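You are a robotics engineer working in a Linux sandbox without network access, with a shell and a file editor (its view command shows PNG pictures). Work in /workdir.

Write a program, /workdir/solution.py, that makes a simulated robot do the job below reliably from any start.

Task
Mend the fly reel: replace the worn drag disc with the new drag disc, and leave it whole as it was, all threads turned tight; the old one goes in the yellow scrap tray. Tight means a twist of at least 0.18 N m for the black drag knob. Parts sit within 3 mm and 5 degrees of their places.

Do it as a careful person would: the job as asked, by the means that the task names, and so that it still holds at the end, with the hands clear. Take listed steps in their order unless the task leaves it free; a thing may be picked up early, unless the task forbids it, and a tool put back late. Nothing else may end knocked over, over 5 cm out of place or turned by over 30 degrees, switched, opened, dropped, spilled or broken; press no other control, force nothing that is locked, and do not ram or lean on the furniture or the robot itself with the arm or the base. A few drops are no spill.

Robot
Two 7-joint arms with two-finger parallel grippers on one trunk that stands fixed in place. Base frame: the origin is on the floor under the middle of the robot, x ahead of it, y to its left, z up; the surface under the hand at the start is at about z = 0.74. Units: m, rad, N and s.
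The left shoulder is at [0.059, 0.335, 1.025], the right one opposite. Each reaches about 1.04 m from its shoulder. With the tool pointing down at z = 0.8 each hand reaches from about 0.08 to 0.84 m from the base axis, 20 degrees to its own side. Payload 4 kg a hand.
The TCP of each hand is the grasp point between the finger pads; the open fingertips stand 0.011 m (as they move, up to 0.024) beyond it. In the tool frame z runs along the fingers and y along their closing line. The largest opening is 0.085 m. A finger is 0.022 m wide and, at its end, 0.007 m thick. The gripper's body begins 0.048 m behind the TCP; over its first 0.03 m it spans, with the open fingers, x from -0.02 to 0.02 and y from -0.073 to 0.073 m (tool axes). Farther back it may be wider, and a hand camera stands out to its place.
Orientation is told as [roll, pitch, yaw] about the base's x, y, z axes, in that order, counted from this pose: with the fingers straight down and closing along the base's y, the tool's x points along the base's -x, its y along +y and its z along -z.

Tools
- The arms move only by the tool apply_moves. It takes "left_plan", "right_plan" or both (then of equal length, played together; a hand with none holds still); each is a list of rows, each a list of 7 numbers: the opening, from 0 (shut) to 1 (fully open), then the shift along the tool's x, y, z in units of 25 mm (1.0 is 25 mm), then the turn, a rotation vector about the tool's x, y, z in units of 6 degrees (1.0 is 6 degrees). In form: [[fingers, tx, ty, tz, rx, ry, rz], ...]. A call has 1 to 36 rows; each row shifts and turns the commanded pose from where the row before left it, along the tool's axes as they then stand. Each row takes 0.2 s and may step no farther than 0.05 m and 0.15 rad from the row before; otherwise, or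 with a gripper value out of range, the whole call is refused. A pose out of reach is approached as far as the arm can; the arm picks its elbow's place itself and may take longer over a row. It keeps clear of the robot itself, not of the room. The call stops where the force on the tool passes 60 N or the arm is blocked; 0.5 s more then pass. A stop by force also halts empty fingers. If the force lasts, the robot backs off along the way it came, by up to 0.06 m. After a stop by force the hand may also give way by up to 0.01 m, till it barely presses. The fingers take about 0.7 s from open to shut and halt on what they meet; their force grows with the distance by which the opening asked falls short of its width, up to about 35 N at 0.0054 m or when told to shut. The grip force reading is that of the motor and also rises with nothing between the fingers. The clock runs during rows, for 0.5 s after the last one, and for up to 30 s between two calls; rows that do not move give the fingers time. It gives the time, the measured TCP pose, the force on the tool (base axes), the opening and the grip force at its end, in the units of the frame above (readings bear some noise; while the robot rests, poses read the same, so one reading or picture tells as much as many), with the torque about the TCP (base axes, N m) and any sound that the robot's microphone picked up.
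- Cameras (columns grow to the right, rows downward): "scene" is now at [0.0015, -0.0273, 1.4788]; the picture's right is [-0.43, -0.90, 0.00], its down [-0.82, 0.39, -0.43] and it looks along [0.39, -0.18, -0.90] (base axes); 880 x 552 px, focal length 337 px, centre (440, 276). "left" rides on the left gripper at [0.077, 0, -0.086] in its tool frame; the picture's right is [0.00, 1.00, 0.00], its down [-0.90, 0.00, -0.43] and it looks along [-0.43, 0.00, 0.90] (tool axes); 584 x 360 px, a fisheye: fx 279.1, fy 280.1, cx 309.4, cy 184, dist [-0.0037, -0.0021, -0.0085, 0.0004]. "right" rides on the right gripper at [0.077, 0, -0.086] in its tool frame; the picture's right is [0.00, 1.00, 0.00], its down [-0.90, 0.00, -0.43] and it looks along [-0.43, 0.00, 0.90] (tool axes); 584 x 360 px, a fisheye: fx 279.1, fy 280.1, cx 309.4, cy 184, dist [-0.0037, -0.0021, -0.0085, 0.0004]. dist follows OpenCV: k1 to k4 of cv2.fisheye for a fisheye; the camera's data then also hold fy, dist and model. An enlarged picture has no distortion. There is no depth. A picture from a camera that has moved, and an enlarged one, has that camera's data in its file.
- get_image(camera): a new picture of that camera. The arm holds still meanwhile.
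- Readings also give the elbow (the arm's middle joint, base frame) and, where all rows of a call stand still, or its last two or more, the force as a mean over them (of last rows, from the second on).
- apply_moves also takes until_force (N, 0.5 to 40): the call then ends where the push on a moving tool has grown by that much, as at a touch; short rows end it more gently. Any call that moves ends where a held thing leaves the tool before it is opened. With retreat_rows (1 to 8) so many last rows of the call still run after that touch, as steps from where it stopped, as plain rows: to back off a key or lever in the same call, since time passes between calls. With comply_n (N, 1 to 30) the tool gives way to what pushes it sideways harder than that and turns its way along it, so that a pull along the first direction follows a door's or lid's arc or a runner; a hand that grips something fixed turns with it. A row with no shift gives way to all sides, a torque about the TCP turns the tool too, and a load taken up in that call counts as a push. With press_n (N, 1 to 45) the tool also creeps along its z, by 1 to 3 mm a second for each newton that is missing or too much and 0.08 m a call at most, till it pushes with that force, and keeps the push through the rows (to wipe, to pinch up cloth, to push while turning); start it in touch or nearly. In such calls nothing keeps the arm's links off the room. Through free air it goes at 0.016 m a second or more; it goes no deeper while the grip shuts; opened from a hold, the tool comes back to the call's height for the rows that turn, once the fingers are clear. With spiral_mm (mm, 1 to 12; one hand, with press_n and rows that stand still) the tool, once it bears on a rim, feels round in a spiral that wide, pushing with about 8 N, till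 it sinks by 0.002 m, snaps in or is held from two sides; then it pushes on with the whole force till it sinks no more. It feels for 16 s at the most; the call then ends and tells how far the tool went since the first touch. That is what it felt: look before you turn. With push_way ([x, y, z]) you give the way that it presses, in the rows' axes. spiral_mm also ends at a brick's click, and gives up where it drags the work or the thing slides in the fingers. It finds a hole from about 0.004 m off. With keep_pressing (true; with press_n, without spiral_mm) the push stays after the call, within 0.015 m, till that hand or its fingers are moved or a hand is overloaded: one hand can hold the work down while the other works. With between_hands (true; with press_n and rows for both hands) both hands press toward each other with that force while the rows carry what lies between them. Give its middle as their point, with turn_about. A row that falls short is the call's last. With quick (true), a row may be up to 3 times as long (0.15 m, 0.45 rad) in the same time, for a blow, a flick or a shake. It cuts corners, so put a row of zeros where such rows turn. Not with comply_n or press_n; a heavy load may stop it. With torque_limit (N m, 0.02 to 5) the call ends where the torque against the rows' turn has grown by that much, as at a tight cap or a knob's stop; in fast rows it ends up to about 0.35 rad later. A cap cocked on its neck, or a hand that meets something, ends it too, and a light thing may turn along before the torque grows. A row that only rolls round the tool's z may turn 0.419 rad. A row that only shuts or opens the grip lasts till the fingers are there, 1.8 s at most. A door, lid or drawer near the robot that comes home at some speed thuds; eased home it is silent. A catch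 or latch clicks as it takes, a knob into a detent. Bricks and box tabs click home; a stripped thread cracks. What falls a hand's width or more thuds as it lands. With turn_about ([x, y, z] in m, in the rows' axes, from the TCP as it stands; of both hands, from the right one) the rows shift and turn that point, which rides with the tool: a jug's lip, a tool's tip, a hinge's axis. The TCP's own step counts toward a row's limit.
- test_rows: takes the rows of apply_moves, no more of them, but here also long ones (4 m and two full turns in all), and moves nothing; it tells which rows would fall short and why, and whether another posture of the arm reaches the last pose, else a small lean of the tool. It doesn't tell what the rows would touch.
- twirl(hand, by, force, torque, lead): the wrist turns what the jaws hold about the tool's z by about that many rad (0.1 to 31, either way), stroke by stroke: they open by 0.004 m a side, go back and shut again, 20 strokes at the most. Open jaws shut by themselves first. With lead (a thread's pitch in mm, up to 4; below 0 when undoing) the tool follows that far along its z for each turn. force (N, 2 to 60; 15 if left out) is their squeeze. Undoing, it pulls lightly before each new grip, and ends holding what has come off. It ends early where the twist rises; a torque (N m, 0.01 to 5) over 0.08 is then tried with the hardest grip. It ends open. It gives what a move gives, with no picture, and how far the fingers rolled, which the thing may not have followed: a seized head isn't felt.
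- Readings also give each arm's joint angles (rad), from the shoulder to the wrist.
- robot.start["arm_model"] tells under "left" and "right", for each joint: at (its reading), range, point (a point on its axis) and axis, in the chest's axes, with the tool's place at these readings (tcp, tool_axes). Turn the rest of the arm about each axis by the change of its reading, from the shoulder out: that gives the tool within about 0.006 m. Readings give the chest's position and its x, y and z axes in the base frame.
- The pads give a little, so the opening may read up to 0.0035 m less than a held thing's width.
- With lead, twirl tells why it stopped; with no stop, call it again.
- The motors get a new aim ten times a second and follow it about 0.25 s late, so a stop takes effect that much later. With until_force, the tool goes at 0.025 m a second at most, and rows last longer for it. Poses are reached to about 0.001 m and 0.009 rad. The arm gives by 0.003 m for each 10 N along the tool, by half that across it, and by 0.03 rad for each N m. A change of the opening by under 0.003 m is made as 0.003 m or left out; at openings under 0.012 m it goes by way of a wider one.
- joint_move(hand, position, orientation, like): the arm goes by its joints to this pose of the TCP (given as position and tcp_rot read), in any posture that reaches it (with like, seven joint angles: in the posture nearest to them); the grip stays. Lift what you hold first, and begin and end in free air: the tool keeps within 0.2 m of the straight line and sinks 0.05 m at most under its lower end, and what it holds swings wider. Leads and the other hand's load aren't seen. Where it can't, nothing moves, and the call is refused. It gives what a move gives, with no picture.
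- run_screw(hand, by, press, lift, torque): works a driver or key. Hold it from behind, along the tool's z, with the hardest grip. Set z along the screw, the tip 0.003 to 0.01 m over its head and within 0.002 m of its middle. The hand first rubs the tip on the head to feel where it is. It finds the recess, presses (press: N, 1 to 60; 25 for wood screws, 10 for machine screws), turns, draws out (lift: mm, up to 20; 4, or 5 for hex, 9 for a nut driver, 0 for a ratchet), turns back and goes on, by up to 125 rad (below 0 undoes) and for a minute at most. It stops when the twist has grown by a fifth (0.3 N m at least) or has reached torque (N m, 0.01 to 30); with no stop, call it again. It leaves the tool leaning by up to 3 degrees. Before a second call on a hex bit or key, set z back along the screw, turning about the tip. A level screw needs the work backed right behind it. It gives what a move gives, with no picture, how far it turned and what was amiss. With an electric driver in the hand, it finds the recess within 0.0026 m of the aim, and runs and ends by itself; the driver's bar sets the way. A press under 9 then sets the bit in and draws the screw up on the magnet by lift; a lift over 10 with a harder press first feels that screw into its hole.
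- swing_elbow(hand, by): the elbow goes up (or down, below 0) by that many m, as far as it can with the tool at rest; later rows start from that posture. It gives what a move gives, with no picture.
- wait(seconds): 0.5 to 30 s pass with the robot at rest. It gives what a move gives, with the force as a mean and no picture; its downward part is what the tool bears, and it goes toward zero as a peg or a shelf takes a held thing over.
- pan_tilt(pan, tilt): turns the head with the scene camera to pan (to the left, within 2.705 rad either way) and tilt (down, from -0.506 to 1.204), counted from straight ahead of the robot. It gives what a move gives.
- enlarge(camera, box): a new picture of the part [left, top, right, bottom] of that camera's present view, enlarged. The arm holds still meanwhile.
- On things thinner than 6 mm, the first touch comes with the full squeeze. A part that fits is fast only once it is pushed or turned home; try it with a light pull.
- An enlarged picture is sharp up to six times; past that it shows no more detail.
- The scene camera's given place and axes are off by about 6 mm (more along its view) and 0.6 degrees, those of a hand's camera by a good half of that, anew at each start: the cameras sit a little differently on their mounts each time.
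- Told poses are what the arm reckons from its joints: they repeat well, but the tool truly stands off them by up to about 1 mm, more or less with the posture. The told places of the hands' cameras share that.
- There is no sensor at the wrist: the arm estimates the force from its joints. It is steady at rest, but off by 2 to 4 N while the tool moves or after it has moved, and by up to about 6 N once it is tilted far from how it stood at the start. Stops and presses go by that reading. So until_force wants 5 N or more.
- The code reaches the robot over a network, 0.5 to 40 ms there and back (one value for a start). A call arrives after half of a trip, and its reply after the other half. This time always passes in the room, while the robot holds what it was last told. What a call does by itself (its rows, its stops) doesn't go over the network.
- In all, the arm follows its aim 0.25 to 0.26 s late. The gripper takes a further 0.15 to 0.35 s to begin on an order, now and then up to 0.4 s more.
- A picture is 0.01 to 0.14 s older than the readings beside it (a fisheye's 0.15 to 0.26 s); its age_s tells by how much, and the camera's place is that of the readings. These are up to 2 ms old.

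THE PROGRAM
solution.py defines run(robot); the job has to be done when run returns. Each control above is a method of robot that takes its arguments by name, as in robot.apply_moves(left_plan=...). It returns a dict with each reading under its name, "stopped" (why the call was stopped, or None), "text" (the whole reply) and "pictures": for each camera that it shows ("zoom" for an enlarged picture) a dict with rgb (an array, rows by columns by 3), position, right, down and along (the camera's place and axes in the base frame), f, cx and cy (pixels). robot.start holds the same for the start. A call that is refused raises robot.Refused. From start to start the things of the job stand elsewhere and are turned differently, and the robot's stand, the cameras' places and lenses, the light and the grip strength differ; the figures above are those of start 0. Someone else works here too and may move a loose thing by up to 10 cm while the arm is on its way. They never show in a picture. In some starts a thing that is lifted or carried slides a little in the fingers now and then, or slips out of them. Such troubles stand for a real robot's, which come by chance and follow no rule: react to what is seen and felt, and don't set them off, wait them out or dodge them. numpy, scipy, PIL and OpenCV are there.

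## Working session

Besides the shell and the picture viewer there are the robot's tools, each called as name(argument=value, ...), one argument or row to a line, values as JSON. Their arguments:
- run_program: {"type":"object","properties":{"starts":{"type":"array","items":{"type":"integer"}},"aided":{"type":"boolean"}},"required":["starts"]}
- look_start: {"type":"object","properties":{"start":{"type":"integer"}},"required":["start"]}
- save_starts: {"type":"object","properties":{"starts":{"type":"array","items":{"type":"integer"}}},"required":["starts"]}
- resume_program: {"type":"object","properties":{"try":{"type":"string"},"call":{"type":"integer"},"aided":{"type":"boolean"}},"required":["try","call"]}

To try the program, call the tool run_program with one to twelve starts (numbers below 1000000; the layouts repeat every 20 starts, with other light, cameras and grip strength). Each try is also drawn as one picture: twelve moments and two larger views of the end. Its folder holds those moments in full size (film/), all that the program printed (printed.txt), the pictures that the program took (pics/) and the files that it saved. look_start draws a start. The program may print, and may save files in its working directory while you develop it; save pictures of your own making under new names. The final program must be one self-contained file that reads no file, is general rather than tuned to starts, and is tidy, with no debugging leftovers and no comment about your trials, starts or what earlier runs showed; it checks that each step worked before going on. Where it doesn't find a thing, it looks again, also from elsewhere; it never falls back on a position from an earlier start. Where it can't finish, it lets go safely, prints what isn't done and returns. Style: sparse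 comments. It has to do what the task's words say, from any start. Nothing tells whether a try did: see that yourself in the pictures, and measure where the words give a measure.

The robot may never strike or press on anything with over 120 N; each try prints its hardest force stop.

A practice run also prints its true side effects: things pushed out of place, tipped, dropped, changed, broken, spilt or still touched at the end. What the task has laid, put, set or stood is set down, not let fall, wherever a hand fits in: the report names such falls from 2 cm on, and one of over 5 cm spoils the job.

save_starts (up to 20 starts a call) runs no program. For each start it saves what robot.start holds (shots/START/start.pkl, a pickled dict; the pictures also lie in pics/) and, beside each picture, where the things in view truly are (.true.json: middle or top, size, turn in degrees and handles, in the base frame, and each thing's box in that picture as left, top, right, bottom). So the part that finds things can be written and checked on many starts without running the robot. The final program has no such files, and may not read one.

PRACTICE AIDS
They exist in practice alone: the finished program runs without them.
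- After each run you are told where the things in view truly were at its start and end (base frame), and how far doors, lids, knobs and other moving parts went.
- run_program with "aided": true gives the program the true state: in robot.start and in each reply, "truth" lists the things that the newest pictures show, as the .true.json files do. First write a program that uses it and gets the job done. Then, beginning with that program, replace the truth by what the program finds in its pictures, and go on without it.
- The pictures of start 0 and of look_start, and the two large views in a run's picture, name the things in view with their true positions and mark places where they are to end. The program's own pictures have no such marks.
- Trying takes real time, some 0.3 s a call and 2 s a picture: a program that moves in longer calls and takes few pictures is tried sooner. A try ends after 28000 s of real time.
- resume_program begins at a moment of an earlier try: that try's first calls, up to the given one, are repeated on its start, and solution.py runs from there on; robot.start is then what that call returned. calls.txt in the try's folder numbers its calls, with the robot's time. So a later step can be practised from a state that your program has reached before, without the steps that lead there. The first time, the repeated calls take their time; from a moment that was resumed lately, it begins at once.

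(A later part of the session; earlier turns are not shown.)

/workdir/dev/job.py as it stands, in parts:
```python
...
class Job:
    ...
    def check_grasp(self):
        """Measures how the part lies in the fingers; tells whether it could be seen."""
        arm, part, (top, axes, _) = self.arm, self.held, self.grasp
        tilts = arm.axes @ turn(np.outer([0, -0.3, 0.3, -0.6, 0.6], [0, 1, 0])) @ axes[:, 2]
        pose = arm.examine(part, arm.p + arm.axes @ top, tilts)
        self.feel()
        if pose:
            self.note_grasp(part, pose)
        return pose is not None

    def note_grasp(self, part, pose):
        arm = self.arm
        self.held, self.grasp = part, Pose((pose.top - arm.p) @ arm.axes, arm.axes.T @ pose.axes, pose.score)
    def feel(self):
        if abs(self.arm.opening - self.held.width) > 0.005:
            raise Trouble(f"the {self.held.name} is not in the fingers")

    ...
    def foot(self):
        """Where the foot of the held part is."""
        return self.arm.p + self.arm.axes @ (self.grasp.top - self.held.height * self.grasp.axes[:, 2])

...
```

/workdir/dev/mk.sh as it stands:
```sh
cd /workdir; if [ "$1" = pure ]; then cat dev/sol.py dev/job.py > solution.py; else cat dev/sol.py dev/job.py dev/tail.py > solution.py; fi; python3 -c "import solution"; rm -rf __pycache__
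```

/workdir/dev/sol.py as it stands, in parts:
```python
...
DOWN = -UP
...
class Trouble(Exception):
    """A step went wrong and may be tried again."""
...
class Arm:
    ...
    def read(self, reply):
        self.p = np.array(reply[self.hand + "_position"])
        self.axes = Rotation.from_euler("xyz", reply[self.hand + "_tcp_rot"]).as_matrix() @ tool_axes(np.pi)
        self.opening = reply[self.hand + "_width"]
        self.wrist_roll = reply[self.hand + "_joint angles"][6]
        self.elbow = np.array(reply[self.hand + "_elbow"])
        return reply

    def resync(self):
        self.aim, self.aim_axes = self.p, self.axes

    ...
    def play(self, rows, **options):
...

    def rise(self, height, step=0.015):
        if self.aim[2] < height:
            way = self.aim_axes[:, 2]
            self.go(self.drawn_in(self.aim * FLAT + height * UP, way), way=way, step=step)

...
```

```bash
cd /workdir && grep -v "^   pic" runs/014_start7/trace.txt | sed -e 's/ q3,7.*ey/ ey/' -e "s/stopped in row \([0-9]*\).*/STOP\1/" -e "s/{'until_force': \([0-9]\)}/uf\1/" -e 's/ rot\[[^]]*\]//' | cut -c1-150 | sed -n '1,42p;128,190p'
```

```text
5.5 survey>find_rectangle>stand_back>rest  l  p[0.35   0.3796 0.999 ] w0.0853 F[-0.3, 0.0, -0.3] ey 0.34  
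11.1 survey>find_rectangle>stand_back>rest  r  p[ 0.3502 -0.3806  0.9994] w0.0853 F[0.5, -1.3, 1.0] ey -0.34  
12.2 survey>find_rectangle>overviews pan_tilt r {'pan': 0.0, 'tilt': 0.9} p[ 0.3503 -0.3803  0.9992] w0.0853 F[0.1, -1.3, 0.9] ey -0.34  
16.1 survey>locate>hover  l  p[0.6481 0.0376 0.8956] w0.0853 F[0.0, -0.4, -0.6] ey 0.23  
   fit drag knob n1 score 0.67 top [0.6702 0.0324 0.8361] d [-2.1 -4.1 10.1] tilt 0.0 spin -58 err [ 5.2 -1.6 10.1] tilt 0 cpu 0.6
19.7 survey>locate>calibrate>calibrate  l  p[0.6574 0.017  0.9061] w0.0853 F[-0.3, 0.0, -0.8] ey 0.19  
   fit drag knob n1 score 0.74 top [0.6698 0.0368 0.8363] d [-0.3  4.4  0.2] tilt 0.0 spin -130 err [ 4.8  2.8 10.3] tilt 0 cpu 0.6
26.1 survey>locate>calibrate>calibrate  l  p[0.6747 0.0522 0.9062] w0.0853 F[-1.1, 0.2, 1.7] ey 0.24  
   fit drag knob n1 score 0.56 top [0.6631 0.03   0.8361] d [-7.  -2.4  0. ] tilt 0.0 spin 122 err [-1.9 -4.  10.1] tilt 0 cpu 0.6
31.3 survey>locate>calibrate>calibrate  l  p[0.6242 0.0547 0.8884] w0.0853 F[-1.1, 0.0, -1.6] ey 0.28  
   fit drag knob n1 score 0.66 top [0.6644 0.0328 0.837 ] d [-5.8  0.4  0.9] tilt 0.0 spin 14 err [-0.6 -1.2 11. ] tilt 0 cpu 0.7
   calibrated left [-4.6892 -1.603   9.4316] -> [0.6656 0.0342 0.8267]
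35.6 survey>locate>hover  l  p[0.6411 0.0273 0.8963] w0.0853 F[-0.4, 0.0, -0.7] ey 0.20  
   fit drag knob n1 score 0.73 top [0.6657 0.0341 0.8264] d [ 0.1 -0.2 -0.2] tilt 0.0 spin 122 err [0.7 0.1 0.4] tilt 0 cpu 0.6
40.8 survey>search_table>stand_back>rest  l  p[0.3496 0.3801 1.0005] w0.0853 F[0.1, -1.1, 0.1] ey 0.34  
41.8 survey>search_table>overviews pan_tilt r {'pan': 0.0, 'tilt': 0.9} p[ 0.3498 -0.3804  0.9989] w0.0853 F[0.9, -0.6, -0.2] ey -0.34  
   fit new disc n1 score 0.62 top [0.6351 0.1841 0.7796] d [-13.9  -4.9  15.2] tilt 0.0 spin 0 err [-7.9 -0.9 13.6] tilt 0 cpu 0.3
43.8 survey>find_rectangle>overviews pan_tilt r {'pan': 0.0, 'tilt': 0.9} p[ 0.3498 -0.3804  0.9989] w0.0853 F[1.0, -0.2, -0.1] ey -0.34  
47.7 locate>hover  l  p[0.6398 0.0344 0.8956] w0.0853 F[0.4, -0.9, 1.2] ey 0.21  
   fit drag knob n1 score 0.65 top [0.6658 0.0342 0.8267] d [0.1 0.2 0.3] tilt 0.0 spin 50 err [0.8 0.2 0.7] tilt 0 cpu 0.6
50.7 unscrew>twirl>jaws  l  p[0.6395 0.0352 0.8963] w0.0452 F[0.4, -0.9, 1.1] ey 0.21  
51.6 unscrew>twirl  l  p[0.6652 0.0342 0.8597] w0.0452 F[-0.1, -0.6, 1.3] ey 0.21  
53.0 unscrew>twirl>lower  l uf8 p[0.6652 0.034  0.8404] w0.0452 F[-0.2, -1.8, 1.4] ey 0.21  
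121.4 unscrew>twirl>twirl twirl l {'by': -13, 'lead': -1, 'force': 30} p[0.665  0.0337 0.8416] w0.0441 F[0.8, 0.1, 0.1] ey 0.13  {'fingers rolled': -1
125.7 unscrew>locate>hover  l  p[0.6414 0.0352 0.8967] w0.0441 F[-0.5, -0.6, -0.5] ey 0.19  
   fit drag knob n1 score 0.66 top [0.6656 0.034  0.8289] d [-0.2 -0.2  2.1] tilt 0.0 spin 120 err [0.6 0.  0.9] tilt 0 cpu 0.6
128.1 unscrew>twirl>jaws  l  p[0.6411 0.035  0.8967] w0.0441 F[-0.5, -0.6, -0.4] ey 0.19  
129.0 unscrew>twirl  l  p[0.6652 0.0339 0.8619] w0.0441 F[-0.4, 0.2, 0.0] ey 0.18  
130.5 unscrew>twirl>lower  l uf8 p[0.6649 0.0344 0.8414] w0.0441 F[-0.9, 0.1, 0.6] ey 0.18  
205.4 unscrew>twirl>twirl twirl l {'by': -13, 'lead': -1, 'force': 30} p[0.6655 0.0346 0.845 ] w0.0429 F[0.4, 0.4, -0.4] ey 0.17  {'fingers rolled': -
206.7 unscrew>locate>hover  l  p[0.6403 0.035  0.8989] w0.0423 F[-0.4, 0.9, -0.4] ey 0.18  
   fit drag knob n1 score 0.67 top [0.6654 0.0343 0.8307] d [-0.2  0.2  1.9] tilt 0.0 spin 38 err [0.4 0.3 0.7] tilt 0 cpu 0.7
209.7 unscrew>twirl>jaws  l  p[0.6405 0.0349 0.8988] w0.0455 F[-0.4, 0.7, -0.4] ey 0.18  
210.6 unscrew>twirl  l  p[0.6659 0.0344 0.8636] w0.0455 F[0.3, -0.8, 0.3] ey 0.18  
212.0 unscrew>twirl>lower  l uf8 p[0.6644 0.0337 0.8432] w0.0455 F[1.1, -1.8, 0.2] ey 0.18  
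284.4 unscrew>twirl>twirl twirl l {'by': -13, 'lead': -1, 'force': 30} p[0.6644 0.0339 0.8508] w0.0293 F[0.7, -0.3, -1.2] ey 0.17 it has come off its 
285.1 unscrew>jaws  l  p[0.6643 0.034  0.8506] w0.0293 F[0.7, -0.4, -1.1] ey 0.17  
285.8 lift>rise  l  p[0.6639 0.0342 0.8583] w0.0293 F[0.3, -1.5, -0.8] ey 0.17  
286.9 park>free_spot>overviews pan_tilt r {'pan': 0.0, 'tilt': 0.9} p[ 0.3498 -0.3803  0.9989] w0.0853 F[0.2, -0.2, 0.5] ey -0.34  
288.3 park>carry  l  p[0.5355 0.0386 0.8574] w0.0293 F[-1.2, 1.8, -0.8] ey 0.19  
   fit drag knob n5 score 0.60 top [0.537  0.038  0.8441] d [ 1.5 -0.5 -0.3] tilt 0.3 spin 37 err [ 1.  -0.   1.1] tilt 0 cpu 0.7
291.0 park>set_down>carry  l  p[0.535  0.0381 0.7928] w0.0293 F[-0.8, 0.5, 0.1] ey 0.17  
427.5 pick>jaws  l  p[0.6235 0.1885 0.864 ] w0.0577 F[0.5, -0.9, -2.1] ey 0.26  
428.6 pick  l  p[0.6432 0.1848 0.7999] w0.0577 F[0.2, 0.2, -0.8] ey 0.25  
429.9 pick>lower  l uf8 p[0.6436 0.1849 0.7813] w0.0577 F[-0.3, 0.4, -0.1] ey 0.25  
431.6 pick>jaws  l  p[0.6435 0.1849 0.7814] w0.0415 F[-0.4, 0.4, -0.1] ey 0.25  
433.1 lift>rise  l  p[0.6439 0.1842 0.8438] w0.0415 F[-0.1, -0.9, -0.6] ey 0.25  
434.6 mount>carry  l  p[0.6307 0.0353 0.8532] w0.0415 F[-0.1, 0.5, -0.2] ey 0.17  
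   fit reel frame n1 score 0.65 top [0.6657 0.0342 0.7781] d [0.  0.1 0.7] tilt 0.0 spin 0  cpu 0.3
   tip [0.6665 0.0341 0.8121] d [ 0.8 -0.1  0. ] score 0.58
437.1 mount>carry  l  p[0.6658 0.0339 0.8446] w0.0415 F[-0.6, -0.2, 0.4] ey 0.17  
   fit new disc n5 score 0.67 top [0.6653 0.0337 0.8304] d [-0.7 -0.1  0.5] tilt 0.0 spin 0 err [ 0.3 -0.3  1.4] tilt 0 cpu 0.5
439.4 mount>carry  l  p[0.6668 0.0337 0.8399] w0.0415 F[-0.9, 0.1, 0.3] ey 0.17  
442.1 mount>lower  l uf6 p[0.6667 0.0341 0.8257] w0.0415 F[-1.2, 0.1, -0.1] ey 0.17 STOP11
SAYS Trying again: the new disc did not go on the spindle
444.0 lift>rise  l  p[0.6673 0.034  0.8443] w0.0415 F[-1.0, -0.3, -1.2] ey 0.17  
445.1 mount>carry  l  p[0.6312 0.0353 0.8534] w0.0415 F[0.1, -0.3, -0.7] ey 0.17  
   fit reel frame n1 score 0.65 top [0.6656 0.0341 0.7785] d [-0.1  0.   1. ] tilt 0.0 spin 0  cpu 0.3
   tip [0.6664 0.034  0.8125] d [ 0.8 -0.1  0. ] score 0.58
447.5 mount>carry  l  p[0.6667 0.0345 0.8448] w0.0415 F[0.1, -0.3, -1.5] ey 0.17  
   fit new disc n5 score 0.66 top [0.6663 0.0343 0.8312] d [ 0.  -0.3  0.9] tilt 0.1 spin 0 err [0.3 0.3 1.2] tilt 1 cpu 0.5
449.8 mount>carry  l  p[0.6665 0.0341 0.8391] w0.0415 F[0.5, 0.3, -0.9] ey 0.17  
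454.5 mount>lower  l uf6 p[0.6658 0.0339 0.8016] w0.0415 F[-0.5, 0.8, 0.0] ey 0.17 STOP21
455.6 mount>release>jaws  l  p[0.6669 0.0339 0.8012] w0.0545 F[0.6, 0.9, -0.2] ey 0.17  
456.8 mount>release  l  p[0.667  0.0338 0.8317] w0.0545 F[-1.0, -0.4, -1.2] ey 0.17  
457.5 locate>hover>rise  l  p[0.6666 0.034  0.8399] w0.0545 F[-0.7, -0.7, -0.9] ey 0.17  
458.4 locate>hover  l  p[0.6409 0.0351 0.8641] w0.0545 F[0.4, 0.0, -1.1] ey 0.17  
   fit new disc n1 score 0.59 top [0.666  0.034  0.7866] d [ 0.1 -0.2 -0.5] tilt 0.0 spin 0 err [ 1.  -0.   0.6] tilt 0 cpu 0.4
461.2 locate>hover  l  p[ 0.531  -0.032   0.8653] w0.0545 F[-0.5, -0.7, -0.2] ey 0.14  
   fit pressure plate n1 score 0.65 top [ 0.5561 -0.0339  0.7489] d [-0.2  0.2 -0.1] tilt 0.0 spin 0 err [1.1 0.1 0.9] tilt 0 cpu 0.4
463.4 pick>jaws  l  p[ 0.5312 -0.0324  0.865 ] w0.0545 F[-0.9, -0.9, 0.0] ey 0.14  
464.5 pick  l  p[ 0.5565 -0.0349  0.785 ] w0.0548 F[-0.6, 0.8, 0.6] ey 0.12  
465.9 pick>lower  l uf8 p[ 0.5565 -0.0342  0.7652] w0.0545 F[-1.1, -0.2, -0.7] ey 0.12  
467.5 pick>jaws  l  p[ 0.5563 -0.0341  0.7656] w0.0368 F[-1.0, -0.1, -0.9] ey 0.12  
469.2 lift>rise  l  p[ 0.5561 -0.0335  0.8454] w0.0368 F[-0.9, -0.5, -1.3] ey 0.14  
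470.5 mount>carry  l  p[0.6317 0.0354 0.8548] w0.0368 F[0.3, -1.3, -0.5] ey 0.17  
   fit new disc n1 score 0.59 top [0.6661 0.0338 0.7869] d [ 0.4 -0.3  0.4] tilt 0.0 spin 0 err [ 1.1 -0.2  0.9] tilt 0 cpu 0.3
   tip [0.6662 0.0341 0.8119] d [0.1 0.3 0. ] score 0.47
473.0 mount>carry  l  p[0.6662 0.0346 0.8455] w0.0368 F[-0.7, 0.2, -0.9] ey 0.17  
   fit pressure plate n5 score 0.77 top [0.6656 0.0334 0.8284] d [-0.4 -1.3 -0.4] tilt 0.1 spin -0 err [ 0.6 -0.6  1.4] tilt 0 cpu 0.5
475.2 mount>carry  l  p[0.6676 0.0346 0.8402] w0.0368 F[-1.3, 0.5, -1.3] ey 0.17  
479.5 mount>lower  l uf6 p[0.6666 0.0343 0.8117] w0.0368 F[-1.2, -0.8, 0.5] ey 0.17 STOP18
480.6 mount>release>jaws  l  p[0.6666 0.0343 0.8116] w0.0487 F[-0.7, -0.9, 0.2] ey 0.17  
481.8 mount>release  l  p[0.6665 0.0344 0.841 ] w0.0487 F[0.0, -0.5, -0.3] ey 0.17  
482.6 locate>hover  l  p[0.6409 0.035  0.8653] w0.0487 F[-0.7, -1.1, 0.1] ey 0.17  
   fit pressure plate n1 score 0.55 top [0.6661 0.0345 0.7951] d [0.2 0.3 0.1] tilt 0.0 spin 0 err [1.1 0.5 1.1] tilt 0 cpu 0.4
486.0 locate>hover  l  p[0.4529 0.0405 0.8658] w0.0487 F[-1.0, -1.1, -0.6] ey 0.19  
   fit spool n1 score 0.73 top [0.4782 0.0387 0.766 ] d [ 0.1 -0.  -0.3] tilt 0.0 spin -4 err [ 1.2 -0.3  1. ] tilt 0 cpu 0.6
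488.7 pick>jaws  l  p[0.4533 0.0405 0.8656] w0.076 F[-1.1, -0.9, -0.4] ey 0.19  
489.9 pick  l  p[0.4786 0.0393 0.7972] w0.076 F[0.0, -1.2, -0.8] ey 0.17  
491.8 pick>lower  l uf8 p[0.4783 0.0391 0.7672] w0.076 F[-0.7, 0.0, -0.4] ey 0.16  
493.6 pick>jaws  l  p[0.4784 0.039  0.7676] w0.06 F[-0.8, 0.0, -0.5] ey 0.16  
495.3 lift>rise  l  p[0.4787 0.0396 0.847 ] w0.06 F[-2.1, -1.2, -2.0] ey 0.18  
496.9 mount>carry  l  p[0.631  0.0349 0.8566] w0.06 F[-0.3, -1.2, -1.8] ey 0.17  
   fit pressure plate n1 score 0.58 top [0.6661 0.0342 0.795 ] d [0.4 0.1 0.6] tilt 0.0 spin 0 err [1.1 0.2 1. ] tilt 0 cpu 0.3
   tip [0.6662 0.034  0.812 ] d [ 0.1 -0.2  0. ] score 0.63
499.2 mount>carry  l  p[0.6665 0.0347 0.8477] w0.06 F[-0.3, 0.1, -1.4] ey 0.17  
   fit spool n5 score 0.75 top [0.666  0.0343 0.8469] d [-0.3 -0.1  0.8] tilt 0.2 spin -4 err [1.  0.3 0.9] tilt 0 cpu 0.6
501.7 mount>carry  l  p[0.6666 0.0338 0.842 ] w0.06 F[0.2, 0.4, -1.5] ey 0.17  
506.6 mount>lower  l uf6 p[0.6662 0.0341 0.8046] w0.06 F[-0.1, -0.5, -0.3] ey 0.17 STOP22
507.8 mount>release>jaws  l  p[0.6662 0.0342 0.8045] w0.0719 F[0.1, -0.5, -0.7] ey 0.17  
508.9 mount>release  l  p[0.6663 0.0339 0.8344] w0.0719 F[-0.2, -0.3, -0.3] ey 0.17  
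509.6 locate>hover>rise  l  p[0.6664 0.0341 0.84  ] w0.0719 F[-0.5, -0.2, -0.6] ey 0.17  
510.5 locate>hover  l  p[0.6409 0.0345 0.8737] w0.0719 F[0.0, 0.1, -2.2] ey 0.17  
   fit spool n1 score 0.74 top [0.6661 0.0342 0.8031] d [ 0.3  0.2 -0.2] tilt 0.0 spin -4 err [1.1 0.2 1.1] tilt 0 cpu 0.5
```

View /workdir/runs/014_start7/film.png

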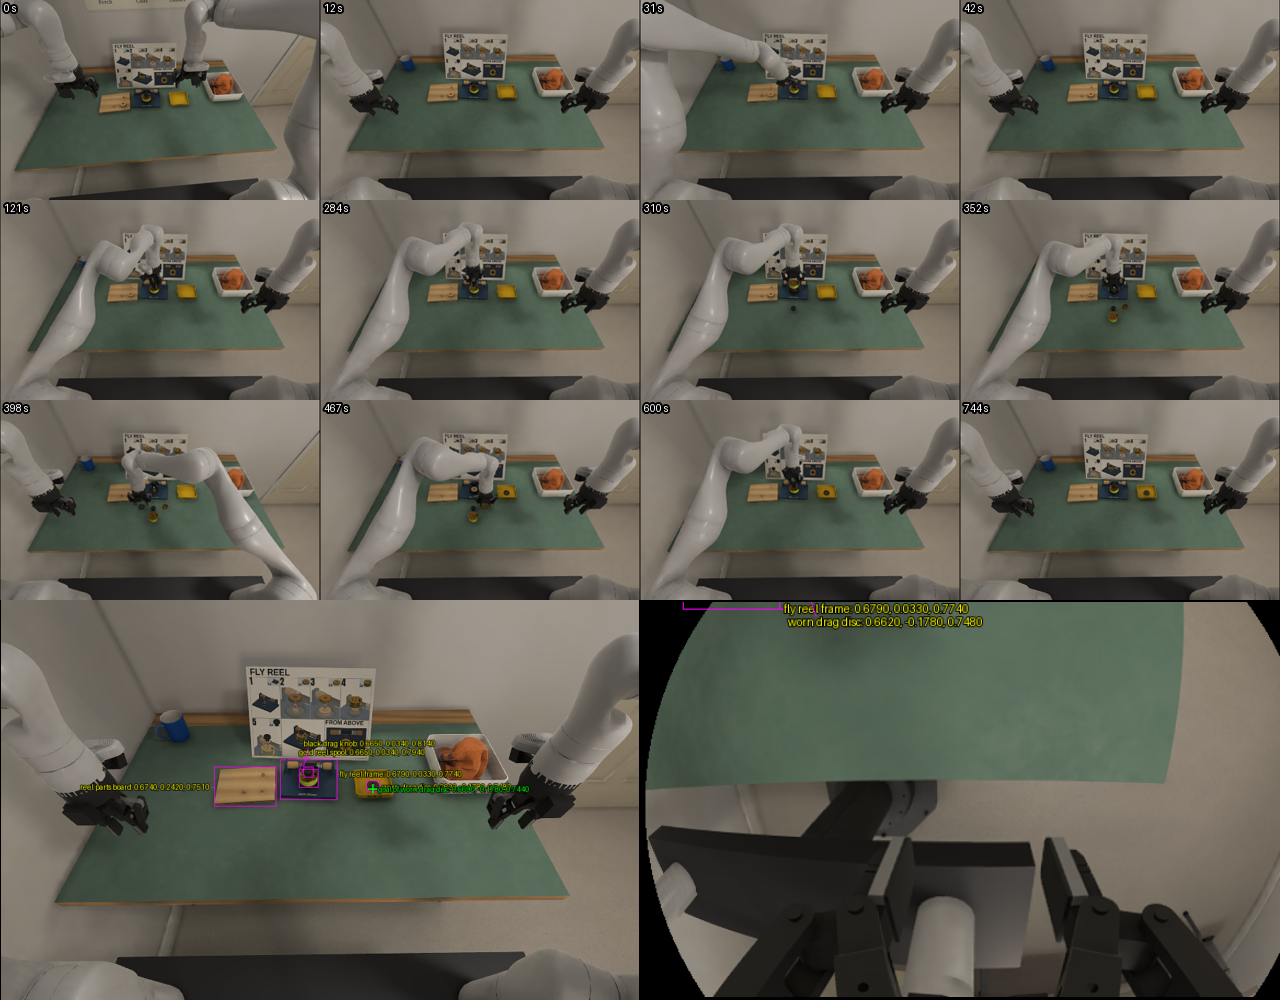

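```bash
cd /workdir && python3 - <<'E'
s=open('dev/job.py').read()
s=s.replace('''        self.feel()
        if self.foot()[2] > seat + 0.002:
            raise Trouble(f"the {part.name} did not go on the spindle")
''','''        self.feel()
        if self.foot()[2] > seat + 0.002:
            arm.feel_around()
            self.feel()
        if self.foot()[2] > seat + 0.002:
            raise Trouble(f"the {part.name} did not go on the spindle")
''')
open('dev/job.py','w').write(s)
s=open('dev/sol.py').read()
s=s.replace('''    def rise(self, height''','''    def feel_around(self):
        self.play([[self.grip, 0, 0, 0, 0, 0, 0]], press_n=8, spiral_mm=2, push_way=list(DOWN @ self.axes))
        self.resync()

    def rise(self, height''')
open('dev/sol.py','w').write(s)
E
sed -n '1,6p' runs/014_start7/calls.txt | cut -c1-200; grep -n "" runs/014_start7/calls.txt | awk 'NR>=150 && NR<=185' | cut -c1-120; grep -n calibrated runs/014_start7/trace.txt; ls -la --time-style=full-iso runs/014_start7 | head -20; du -sh runs/014_start7; df -h /workdir | tail -1
```

```text
1 5.5 s apply_moves
2 11.1 s apply_moves
3 12.2 s pan_tilt
4 12.2 s get_image
5 12.2 s enlarge
6 16.1 s apply_moves
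150:150 401.3 s apply_moves
151:151 403.0 s apply_moves
152:152 405.6 s apply_moves
153:153 406.6 s wait
154:154 406.6 s get_image
155:155 407.8 s apply_moves
156:156 408.5 s apply_moves
157:157 411.0 s apply_moves
158:158 412.1 s apply_moves
159:159 413.0 s apply_moves
160:160 414.0 s apply_moves
161:161 415.3 s apply_moves
162:162 416.3 s wait
163:163 416.3 s enlarge
164:164 416.9 s get_image
165:165 417.9 s apply_moves
166:166 420.8 s apply_moves
167:167 424.2 s apply_moves
168:168 425.3 s wait
169:169 425.3 s enlarge
170:170 427.5 s apply_moves
171:171 428.6 s apply_moves
172:172 429.9 s apply_moves
173:173 431.6 s apply_moves
174:174 433.1 s apply_moves
175:175 434.6 s apply_moves
176:176 435.6 s wait
177:177 435.7 s enlarge
178:178 437.1 s apply_moves
179:179 438.1 s wait
180:180 438.2 s enlarge
181:181 439.4 s apply_moves
182:182 442.1 s apply_moves
183:183 443.1 s wait
184:184 444.0 s apply_moves
185:185 445.1 s apply_moves
18:   calibrated left [-4.6892 -1.603   9.4316] -> [0.6656 0.0342 0.8267]
145:   calibrated right [-3.6967  0.4308  2.6962] -> [0.5537 0.1117 0.7489]
total 29200
drwxr-xr-x  4 agent agent     4096 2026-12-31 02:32:28.692701981 +0000 .
drwxr-xr-x 31 agent agent     4096 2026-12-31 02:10:41.588646849 +0000 ..
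-rw-r--r--  1 agent agent     6053 1970-01-01 00:00:00.000000000 +0000 calls.txt
drwxr-xr-x  2 agent agent     4096 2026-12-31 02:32:28.624701978 +0000 film
-rw-r--r--  1 agent agent  1209858 1970-01-01 00:00:00.000000000 +0000 film.png
-rw-r--r--  1 agent agent 28577787 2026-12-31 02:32:07.020701067 +0000 log.pkl
drwxr-xr-x  2 agent agent     4096 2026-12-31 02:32:01.957894976 +0000 pics
-rw-r--r--  1 agent agent      107 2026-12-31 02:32:02.548700878 +0000 printed.txt
-rw-r--r--  1 agent agent    41196 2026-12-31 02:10:41.335460104 +0000 solution.py
-rw-r--r--  1 agent agent    34893 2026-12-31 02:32:07.023077399 +0000 trace.txt
59M	runs/014_start7
/dev/vda        252G  2.1G   80G   3% /
```

```bash
cd /workdir && sh dev/mk.sh
```

```text
(no output)
```

run_program(
  starts=[0,1,2,4,5,6,8,9,20,21,23,27],
  aided=true,
)

```text
start 0: the program ran to its end; ended at 834 s after 336 calls; force stops 0; side effects: none; picture: runs/015_start0/film.png
truly, at the start (base frame, m): fly reel frame middle [0.538, 0.025, 0.774], turned -118.0 degrees; new drag disc middle [0.575, 0.19, 0.761], turned -90.0 degrees; gold reel spool middle [0.526, 0.032, 0.794], turned -118.0 degrees; black drag knob middle [0.526, 0.032, 0.814], turned -118.0 degrees; worn tray top [0.629, -0.199, 0.744], turned -70.0 degrees; yellow scrap tray middle [0.629, -0.199, 0.751], turned -70.0 degrees; reel parts board middle [0.61, 0.245, 0.751], turned -90.0 degrees; orange club t-shirt middle [0.689, -0.486, 0.779], its own corners (two of the hem, then the upper outer ends) [[0.592, -0.502, 0.746], [0.681, -0.519, 0.746], [0.762, -0.55, 0.745], [0.653, -0.405, 0.745]], the middle of its top edge [0.788, -0.449, 0.755], 21% lying open; fly reel leaflet middle [0.86, -0.018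, 0.873], turned -90.0 degrees; shirt basket middle [0.69, -0.49, 0.772], turned -90.0 degrees
truly, at the end (base frame, m): fly reel frame middle [0.538, 0.026, 0.774], turned -118.0 degrees; new drag disc middle [0.526, 0.032, 0.781], turned -87.0 degrees; brass pressure plate middle [0.526, 0.033, 0.79], turned -114.0 degrees; gold reel spool middle [0.526, 0.032, 0.794], turned -118.0 degrees; black drag knob middle [0.526, 0.032, 0.814], turned 66.0 degrees; worn drag disc middle [0.621, -0.2, 0.748], turned -74.0 degrees; worn tray top [0.629, -0.199, 0.744], turned -70.0 degrees; reel parts board middle [0.61, 0.245, 0.751], turned -90.0 degrees; yellow scrap tray middle [0.629, -0.199, 0.751], turned -70.0 degrees; orange club t-shirt middle [0.689, -0.486, 0.779], its own corners (two of the hem, then the upper outer ends) [[0.592, -0.502, 0.746], [0.681, -0.519, 0.746], [0.762, -0.55, 0.745], [0.653, -0.405, 0.745]], the middle of its top edge [0.788, -0.449, 0.755], 21% lying open; shirt basket middle [0.69, -0.49, 0.772], turned -90.0 degrees
Trying again: the fingers missed the pressure plate
Trying again: the fingers missed the pressure plate
Trying again: the new disc did not go on the spindle
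Trying again: the fingers missed the pressure plate
Trying again: the spool did not go on the spindle
The reel has its new drag disc and the knob is tight.

start 1: the program ran to its end; ended at 737 s after 283 calls; force stops 0; side effects: none; picture: runs/015_start1/film.png
truly, at the start (base frame, m): fly reel frame middle [0.569, 0.061, 0.774], turned -62.0 degrees; new drag disc middle [0.619, 0.244, 0.761], turned -100.0 degrees; gold reel spool middle [0.557, 0.054, 0.794], turned -62.0 degrees; black drag knob middle [0.557, 0.054, 0.814], turned -62.0 degrees; worn tray top [0.692, -0.141, 0.744], turned -81.0 degrees; yellow scrap tray middle [0.692, -0.141, 0.751], turned -81.0 degrees; orange club t-shirt middle [0.739, -0.436, 0.779], its own corners (two of the hem, then the upper outer ends) [[0.642, -0.451, 0.746], [0.732, -0.469, 0.746], [0.812, -0.499, 0.745], [0.703, -0.354, 0.745]], the middle of its top edge [0.838, -0.399, 0.755], 21% lying open; reel parts board middle [0.664, 0.292, 0.751], turned -100.0 degrees; shirt basket middle [0.74, -0.44, 0.772], turned -90.0 degrees
truly, at the end (base frame, m): fly reel frame middle [0.569, 0.061, 0.774], turned -63.0 degrees; new drag disc middle [0.557, 0.055, 0.781], turned -101.0 degrees; brass pressure plate middle [0.557, 0.054, 0.79], turned -62.0 degrees; gold reel spool middle [0.557, 0.054, 0.794], turned -63.0 degrees; black drag knob middle [0.557, 0.054, 0.814], turned -36.0 degrees; worn drag disc middle [0.686, -0.145, 0.748], turned -74.0 degrees; worn tray top [0.692, -0.141, 0.744], turned -81.0 degrees; reel parts board middle [0.664, 0.292, 0.751], turned -100.0 degrees
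Trying again: stopped in row 4 (left hand): the held thing left the tool; the commanded pose is now the measured one
Trying again: stopped in row 5 (left hand): the held thing left the tool; the commanded pose is now the measured one
The reel has its new drag disc and the knob is tight.

start 2: the program ran to its end; ended at 744 s after 285 calls; force stops 0; side effects: none; picture: runs/015_start2/film.png
truly, at the start (base frame, m): fly reel frame middle [0.672, 0.136, 0.774], turned -96.0 degrees; new drag disc middle [0.675, 0.29, 0.761], turned -90.0 degrees; gold reel spool middle [0.658, 0.138, 0.794], turned -96.0 degrees; black drag knob middle [0.658, 0.138, 0.814], turned -96.0 degrees; worn tray top [0.745, -0.088, 0.744], turned -121.0 degrees; yellow scrap tray middle [0.745, -0.088, 0.751], turned -121.0 degrees; reel parts board middle [0.71, 0.345, 0.751], turned -90.0 degrees; orange club t-shirt middle [0.789, -0.386, 0.779], its own corners (two of the hem, then the upper outer ends) [[0.692, -0.401, 0.746], [0.782, -0.419, 0.746], [0.862, -0.449, 0.745], [0.753, -0.304, 0.745]], the middle of its top edge [0.888, -0.349, 0.755], 21% lying open
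truly, at the end (base frame, m): fly reel frame middle [0.672, 0.136, 0.774], turned -96.0 degrees; new drag disc middle [0.659, 0.138, 0.781], turned -89.0 degrees; brass pressure plate middle [0.659, 0.138, 0.79], turned -96.0 degrees; gold reel spool middle [0.659, 0.137, 0.794], turned -96.0 degrees; black drag knob middle [0.658, 0.138, 0.814], turned 87.0 degrees; worn drag disc middle [0.738, -0.09, 0.748], turned -71.0 degrees; worn tray top [0.745, -0.088, 0.744], turned -121.0 degrees; reel parts board middle [0.71, 0.345, 0.751], turned -90.0 degrees
The reel has its new drag disc and the knob is tight.

start 4: the program ran to its end; ended at 741 s after 274 calls; force stops 0; side effects: none; picture: runs/015_start4/film.png
truly, at the start (base frame, m): fly reel frame middle [0.681, -0.021, 0.774], turned -80.0 degrees; new drag disc middle [0.675, 0.14, 0.761], turned -90.0 degrees; gold reel spool middle [0.667, -0.023, 0.794], turned -80.0 degrees; black drag knob middle [0.667, -0.023, 0.814], turned -80.0 degrees; worn tray top [0.743, -0.197, 0.744], turned -91.0 degrees; yellow scrap tray middle [0.743, -0.197, 0.751], turned -91.0 degrees; reel parts board middle [0.71, 0.195, 0.751], turned -90.0 degrees
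truly, at the end (base frame, m): fly reel frame middle [0.681, -0.021, 0.774], turned -80.0 degrees; new drag disc middle [0.668, -0.023, 0.781], turned -91.0 degrees; brass pressure plate middle [0.668, -0.023, 0.79], turned -79.0 degrees; gold reel spool middle [0.668, -0.023, 0.794], turned -80.0 degrees; black drag knob middle [0.667, -0.023, 0.814], turned 81.0 degrees; worn drag disc middle [0.735, -0.197, 0.748], turned -76.0 degrees; worn tray top [0.743, -0.197, 0.744], turned -91.0 degrees
Trying again: stopped in row 1 (right hand): it sank and bears again, or is held from two sides; the commanded pose is now the measured one
The reel has its new drag disc and the knob is tight.

start 5: the program ran to its end; ended at 700 s after 258 calls; force stops 0; side effects: none; picture: runs/015_start5/film.png
truly, at the start (base frame, m): fly reel frame middle [0.509, 0.069, 0.774], turned -60.0 degrees; new drag disc middle [0.575, 0.24, 0.761], turned -90.0 degrees; gold reel spool middle [0.497, 0.062, 0.794], turned -60.0 degrees; black drag knob middle [0.497, 0.062, 0.814], turned -60.0 degrees; worn tray top [0.625, -0.154, 0.744], turned -92.0 degrees; yellow scrap tray middle [0.625, -0.154, 0.751], turned -92.0 degrees; reel parts board middle [0.61, 0.295, 0.751], turned -90.0 degrees; orange club t-shirt middle [0.689, -0.436, 0.779], its own corners (two of the hem, then the upper outer ends) [[0.592, -0.452, 0.746], [0.681, -0.469, 0.746], [0.762, -0.5, 0.745], [0.653, -0.355, 0.745]], the middle of its top edge [0.788, -0.399, 0.755], 21% lying open; shirt basket middle [0.69, -0.44, 0.772], turned -90.0 degrees
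truly, at the end (base frame, m): fly reel frame middle [0.509, 0.069, 0.774], turned -60.0 degrees; new drag disc middle [0.497, 0.062, 0.781], turned -90.0 degrees; brass pressure plate middle [0.498, 0.062, 0.79], turned -60.0 degrees; gold reel spool middle [0.498, 0.062, 0.794], turned -60.0 degrees; black drag knob middle [0.497, 0.062, 0.814], turned -101.0 degrees; worn drag disc middle [0.618, -0.154, 0.748], turned -72.0 degrees; worn tray top [0.625, -0.154, 0.744], turned -92.0 degrees; reel parts board middle [0.61, 0.295, 0.751], turned -90.0 degrees; orange club t-shirt middle [0.689, -0.436, 0.779], its own corners (two of the hem, then the upper outer ends) [[0.592, -0.452, 0.746], [0.681, -0.469, 0.746], [0.762, -0.5, 0.745], [0.653, -0.355, 0.745]], the middle of its top edge [0.788, -0.399, 0.755], 21% lying open; shirt basket middle [0.69, -0.44, 0.772], turned -90.0 degrees; yellow scrap tray middle [0.625, -0.154, 0.751], turned -92.0 degrees
The reel has its new drag disc and the knob is tight.

start 6: the program ran to its end; ended at 759 s after 285 calls; force stops 0; side effects: none; picture: runs/015_start6/film.png
truly, at the start (base frame, m): fly reel frame middle [0.549, -0.077, 0.774], turned -118.0 degrees; new drag disc middle [0.576, 0.088, 0.761], turned -90.0 degrees; gold reel spool middle [0.536, -0.07, 0.794], turned -118.0 degrees; black drag knob middle [0.536, -0.07, 0.814], turned -118.0 degrees; worn tray top [0.6, -0.282, 0.744], turned -110.0 degrees; reel parts board middle [0.611, 0.143, 0.751], turned -90.0 degrees; yellow scrap tray middle [0.6, -0.282, 0.751], turned -110.0 degrees
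truly, at the end (base frame, m): fly reel frame middle [0.549, -0.077, 0.774], turned -118.0 degrees; new drag disc middle [0.537, -0.07, 0.781], turned -91.0 degrees; brass pressure plate middle [0.537, -0.071, 0.79], turned -118.0 degrees; gold reel spool middle [0.537, -0.07, 0.794], turned -118.0 degrees; black drag knob middle [0.536, -0.07, 0.814], turned 88.0 degrees; worn drag disc middle [0.592, -0.282, 0.748], turned -85.0 degrees; worn tray top [0.6, -0.282, 0.744], turned -110.0 degrees; yellow scrap tray middle [0.6, -0.282, 0.751], turned -110.0 degrees; reel parts board middle [0.611, 0.143, 0.751], turned -90.0 degrees
Trying again: stopped in row 1 (right hand): it sank and bears again, or is held from two sides; the commanded pose is now the measured one
Trying again: the fingers missed the spool
The reel has its new drag disc and the knob is tight.

start 8: the program ran to its end; ended at 756 s after 279 calls; force stops 0; side effects: none; picture: runs/015_start8/film.png
truly, at the start (base frame, m): fly reel frame middle [0.592, 0.08, 0.774], turned -96.0 degrees; new drag disc middle [0.633, 0.237, 0.761], turned -85.0 degrees; gold reel spool middle [0.579, 0.082, 0.794], turned -96.0 degrees; black drag knob middle [0.579, 0.082, 0.814], turned -96.0 degrees; worn tray top [0.677, -0.107, 0.744], turned -78.0 degrees; yellow scrap tray middle [0.677, -0.107, 0.751], turned -78.0 degrees; reel parts board middle [0.663, 0.294, 0.751], turned -85.0 degrees
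truly, at the end (base frame, m): fly reel frame middle [0.592, 0.08, 0.774], turned -96.0 degrees; new drag disc middle [0.578, 0.081, 0.781], turned -81.0 degrees; brass pressure plate middle [0.579, 0.082, 0.79], turned -95.0 degrees; gold reel spool middle [0.579, 0.082, 0.794], turned -96.0 degrees; black drag knob middle [0.579, 0.082, 0.814], turned -120.0 degrees; worn drag disc middle [0.669, -0.108, 0.748], turned -69.0 degrees; worn tray top [0.677, -0.107, 0.744], turned -78.0 degrees; reel parts board middle [0.663, 0.294, 0.751], turned -85.0 degrees
Trying again: the fingers missed the pressure plate
The reel has its new drag disc and the knob is tight.

start 9: the program ran to its end; ended at 703 s after 414 calls; force stops 0; side effects: none; picture: runs/015_start9/film.png
truly, at the start (base frame, m): fly reel frame middle [0.561, -0.05, 0.774], turned -83.0 degrees; new drag disc middle [0.576, 0.134, 0.761], turned -90.0 degrees; gold reel spool middle [0.548, -0.052, 0.794], turned -83.0 degrees; black drag knob middle [0.548, -0.052, 0.814], turned -83.0 degrees; worn tray top [0.651, -0.252, 0.744], turned -107.0 degrees; reel parts board middle [0.611, 0.189, 0.751], turned -90.0 degrees; yellow scrap tray middle [0.651, -0.252, 0.751], turned -107.0 degrees; fly reel leaflet middle [0.848, 0.036, 0.873], turned -86.0 degrees; orange club t-shirt middle [0.689, -0.536, 0.779], its own corners (two of the hem, then the upper outer ends) [[0.593, -0.551, 0.746], [0.682, -0.569, 0.746], [0.762, -0.599, 0.745], [0.653, -0.454, 0.745]], the middle of its top edge [0.788, -0.499, 0.755], 21% lying open; shirt basket middle [0.69, -0.54, 0.772], turned -90.0 degrees
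truly, at the end (base frame, m): fly reel frame middle [0.561, -0.05, 0.774], turned -83.0 degrees; gold reel spool middle [0.548, -0.052, 0.794], turned -82.0 degrees; black drag knob middle [0.559, -0.05, 0.815], turned -49.0 degrees; worn drag disc middle [0.642, -0.254, 0.748], turned -83.0 degrees; worn tray top [0.651, -0.252, 0.744], turned -107.0 degrees; reel parts board middle [0.611, 0.189, 0.751], turned -90.0 degrees; yellow scrap tray middle [0.651, -0.252, 0.751], turned -107.0 degrees; orange club t-shirt middle [0.689, -0.536, 0.779], its own corners (two of the hem, then the upper outer ends) [[0.593, -0.551, 0.746], [0.682, -0.569, 0.746], [0.762, -0.599, 0.745], [0.653, -0.454, 0.745]], the middle of its top edge [0.788, -0.499, 0.755], 21% lying open; shirt basket middle [0.69, -0.54, 0.772], turned -90.0 degrees
Trying again: the fingers missed the drag knob
Trying again: the fingers missed the drag knob
Trying again: the fingers missed the drag knob
Trying again: the fingers missed the drag knob
Trying again: the fingers missed the drag knob
Trying again: the fingers missed the drag knob
Trying again: the fingers missed the drag knob
Trying again: the fingers missed the drag knob
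Trying again: the fingers missed the drag knob
Stopped, as the drag knob could not be brought to its place. Not done: screw the drag knob tight

start 20: the program ran to its end; ended at 721 s after 270 calls; force stops 0; side effects: none; picture: runs/015_start20/film.png
truly, at the start (base frame, m): fly reel frame middle [0.538, 0.026, 0.774], turned -118.0 degrees; new drag disc middle [0.575, 0.19, 0.761], turned -90.0 degrees; gold reel spool middle [0.526, 0.032, 0.794], turned -118.0 degrees; black drag knob middle [0.526, 0.032, 0.814], turned -118.0 degrees; worn tray top [0.629, -0.199, 0.744], turned -70.0 degrees; reel parts board middle [0.61, 0.245, 0.751], turned -90.0 degrees; yellow scrap tray middle [0.629, -0.199, 0.751], turned -70.0 degrees; orange club t-shirt middle [0.689, -0.486, 0.779], its own corners (two of the hem, then the upper outer ends) [[0.593, -0.501, 0.746], [0.682, -0.519, 0.746], [0.762, -0.549, 0.745], [0.653, -0.404, 0.745]], the middle of its top edge [0.788, -0.449, 0.755], 21% lying open; shirt basket middle [0.69, -0.49, 0.772], turned -90.0 degrees
truly, at the end (base frame, m): fly reel frame middle [0.538, 0.026, 0.774], turned -118.0 degrees; new drag disc middle [0.526, 0.032, 0.781], turned -90.0 degrees; brass pressure plate middle [0.526, 0.032, 0.79], turned -118.0 degrees; gold reel spool middle [0.526, 0.032, 0.794], turned -118.0 degrees; black drag knob middle [0.526, 0.032, 0.814], turned 84.0 degrees; worn drag disc middle [0.621, -0.201, 0.748], turned -80.0 degrees; worn tray top [0.629, -0.199, 0.744], turned -70.0 degrees; reel parts board middle [0.61, 0.245, 0.751], turned -90.0 degrees; orange club t-shirt middle [0.689, -0.486, 0.779], its own corners (two of the hem, then the upper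 outer ends) [[0.593, -0.501, 0.746], [0.682, -0.519, 0.746], [0.762, -0.549, 0.745], [0.653, -0.404, 0.745]], the middle of its top edge [0.788, -0.449, 0.755], 21% lying open; yellow scrap tray middle [0.629, -0.199, 0.751], turned -70.0 degrees; shirt basket middle [0.69, -0.49, 0.772], turned -90.0 degrees
Trying again: stopped in row 1 (left hand): it sank and bears again, or is held from two sides; the commanded pose is now the measured one
The reel has its new drag disc and the knob is tight.

start 21: the program ran to its end; ended at 762 s after 276 calls; force stops 0; side effects: none; picture: runs/015_start21/film.png
truly, at the start (base frame, m): fly reel frame middle [0.569, 0.061, 0.774], turned -62.0 degrees; new drag disc middle [0.619, 0.244, 0.761], turned -100.0 degrees; gold reel spool middle [0.557, 0.054, 0.794], turned -62.0 degrees; black drag knob middle [0.557, 0.054, 0.814], turned -62.0 degrees; worn tray top [0.692, -0.141, 0.744], turned -81.0 degrees; yellow scrap tray middle [0.692, -0.141, 0.751], turned -81.0 degrees; reel parts board middle [0.664, 0.292, 0.751], turned -100.0 degrees; orange club t-shirt middle [0.739, -0.436, 0.779], its own corners (two of the hem, then the upper outer ends) [[0.642, -0.451, 0.746], [0.732, -0.469, 0.746], [0.812, -0.499, 0.745], [0.703, -0.354, 0.745]], the middle of its top edge [0.838, -0.399, 0.755], 21% lying open
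truly, at the end (base frame, m): fly reel frame middle [0.569, 0.061, 0.774], turned -62.0 degrees; new drag disc middle [0.557, 0.054, 0.781], turned -107.0 degrees; brass pressure plate middle [0.557, 0.054, 0.79], turned -62.0 degrees; gold reel spool middle [0.557, 0.055, 0.794], turned -63.0 degrees; black drag knob middle [0.557, 0.054, 0.814], turned -92.0 degrees; worn drag disc middle [0.685, -0.143, 0.748], turned -74.0 degrees; worn tray top [0.692, -0.141, 0.744], turned -81.0 degrees; reel parts board middle [0.664, 0.292, 0.751], turned -100.0 degrees
Trying again: stopped in row 1 (left hand): it sank and bears again, or is held from two sides; the commanded pose is now the measured one
The reel has its new drag disc and the knob is tight.

start 23: the program ran to its end; ended at 719 s after 274 calls; force stops 0; side effects: none; picture: runs/015_start23/film.png
truly, at the start (base frame, m): fly reel frame middle [0.551, 0.078, 0.774], turned -110.0 degrees; new drag disc middle [0.625, 0.24, 0.761], turned -90.0 degrees; gold reel spool middle [0.538, 0.082, 0.794], turned -110.0 degrees; black drag knob middle [0.538, 0.082, 0.814], turned -110.0 degrees; worn tray top [0.651, -0.13, 0.744], turned -94.0 degrees; yellow scrap tray middle [0.651, -0.13, 0.751], turned -94.0 degrees; reel parts board middle [0.66, 0.295, 0.751], turned -90.0 degrees; orange club t-shirt middle [0.739, -0.436, 0.779], its own corners (two of the hem, then the upper outer ends) [[0.642, -0.451, 0.746], [0.732, -0.469, 0.746], [0.812, -0.499, 0.745], [0.703, -0.354, 0.745]], the middle of its top edge [0.838, -0.399, 0.755], 21% lying open
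truly, at the end (base frame, m): fly reel frame middle [0.551, 0.078, 0.774], turned -110.0 degrees; new drag disc middle [0.539, 0.082, 0.781], turned -90.0 degrees; brass pressure plate middle [0.539, 0.082, 0.79], turned -110.0 degrees; gold reel spool middle [0.538, 0.082, 0.794], turned -110.0 degrees; black drag knob middle [0.538, 0.082, 0.814], turned 78.0 degrees; worn drag disc middle [0.645, -0.131, 0.748], turned -72.0 degrees; worn tray top [0.651, -0.13, 0.744], turned -94.0 degrees; reel parts board middle [0.66, 0.295, 0.751], turned -90.0 degrees
Trying again: a finger met something beside the spool
The reel has its new drag disc and the knob is tight.

start 27: the program ran to its end; ended at 913 s after 393 calls; force stops 0; side effects: none; picture: runs/015_start27/film.png
truly, at the start (base frame, m): fly reel frame middle [0.679, 0.034, 0.774], turned -94.0 degrees; new drag disc middle [0.643, 0.185, 0.761], turned -86.0 degrees; gold reel spool middle [0.665, 0.034, 0.794], turned -94.0 degrees; black drag knob middle [0.665, 0.034, 0.814], turned -94.0 degrees; worn tray top [0.669, -0.178, 0.744], turned -90.0 degrees; yellow scrap tray middle [0.669, -0.178, 0.751], turned -90.0 degrees; reel parts board middle [0.674, 0.242, 0.751], turned -86.0 degrees; fly reel leaflet middle [0.893, 0.027, 0.873], turned -93.0 degrees
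truly, at the end (base frame, m): fly reel frame middle [0.679, 0.034, 0.774], turned -94.0 degrees; new drag disc middle [0.665, 0.034, 0.781], turned -83.0 degrees; brass pressure plate middle [0.665, 0.034, 0.79], turned -87.0 degrees; gold reel spool middle [0.665, 0.035, 0.794], turned -93.0 degrees; black drag knob middle [0.665, 0.034, 0.814], turned 106.0 degrees; worn drag disc middle [0.662, -0.181, 0.748], turned -75.0 degrees; worn tray top [0.669, -0.178, 0.744], turned -90.0 degrees; reel parts board middle [0.674, 0.242, 0.751], turned -86.0 degrees
Trying again: stopped in row 1 (left hand): it sank and bears again, or is held from two sides; the commanded pose is now the measured one
Trying again: stopped in row 1 (left hand): it sank and bears again, or is held from two sides; the commanded pose is now the measured one
Trying again: stopped in row 1 (left hand): it sank and bears again, or is held from two sides; the commanded pose is now the measured one
Trying again: stopped in row 1 (left hand): it sank and bears again, or is held from two sides; the commanded pose is now the measured one
Trying again: stopped in row 1 (left hand): it sank and bears again, or is held from two sides; the commanded pose is now the measured one
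The reel has its new drag disc and the knob is tight.
```

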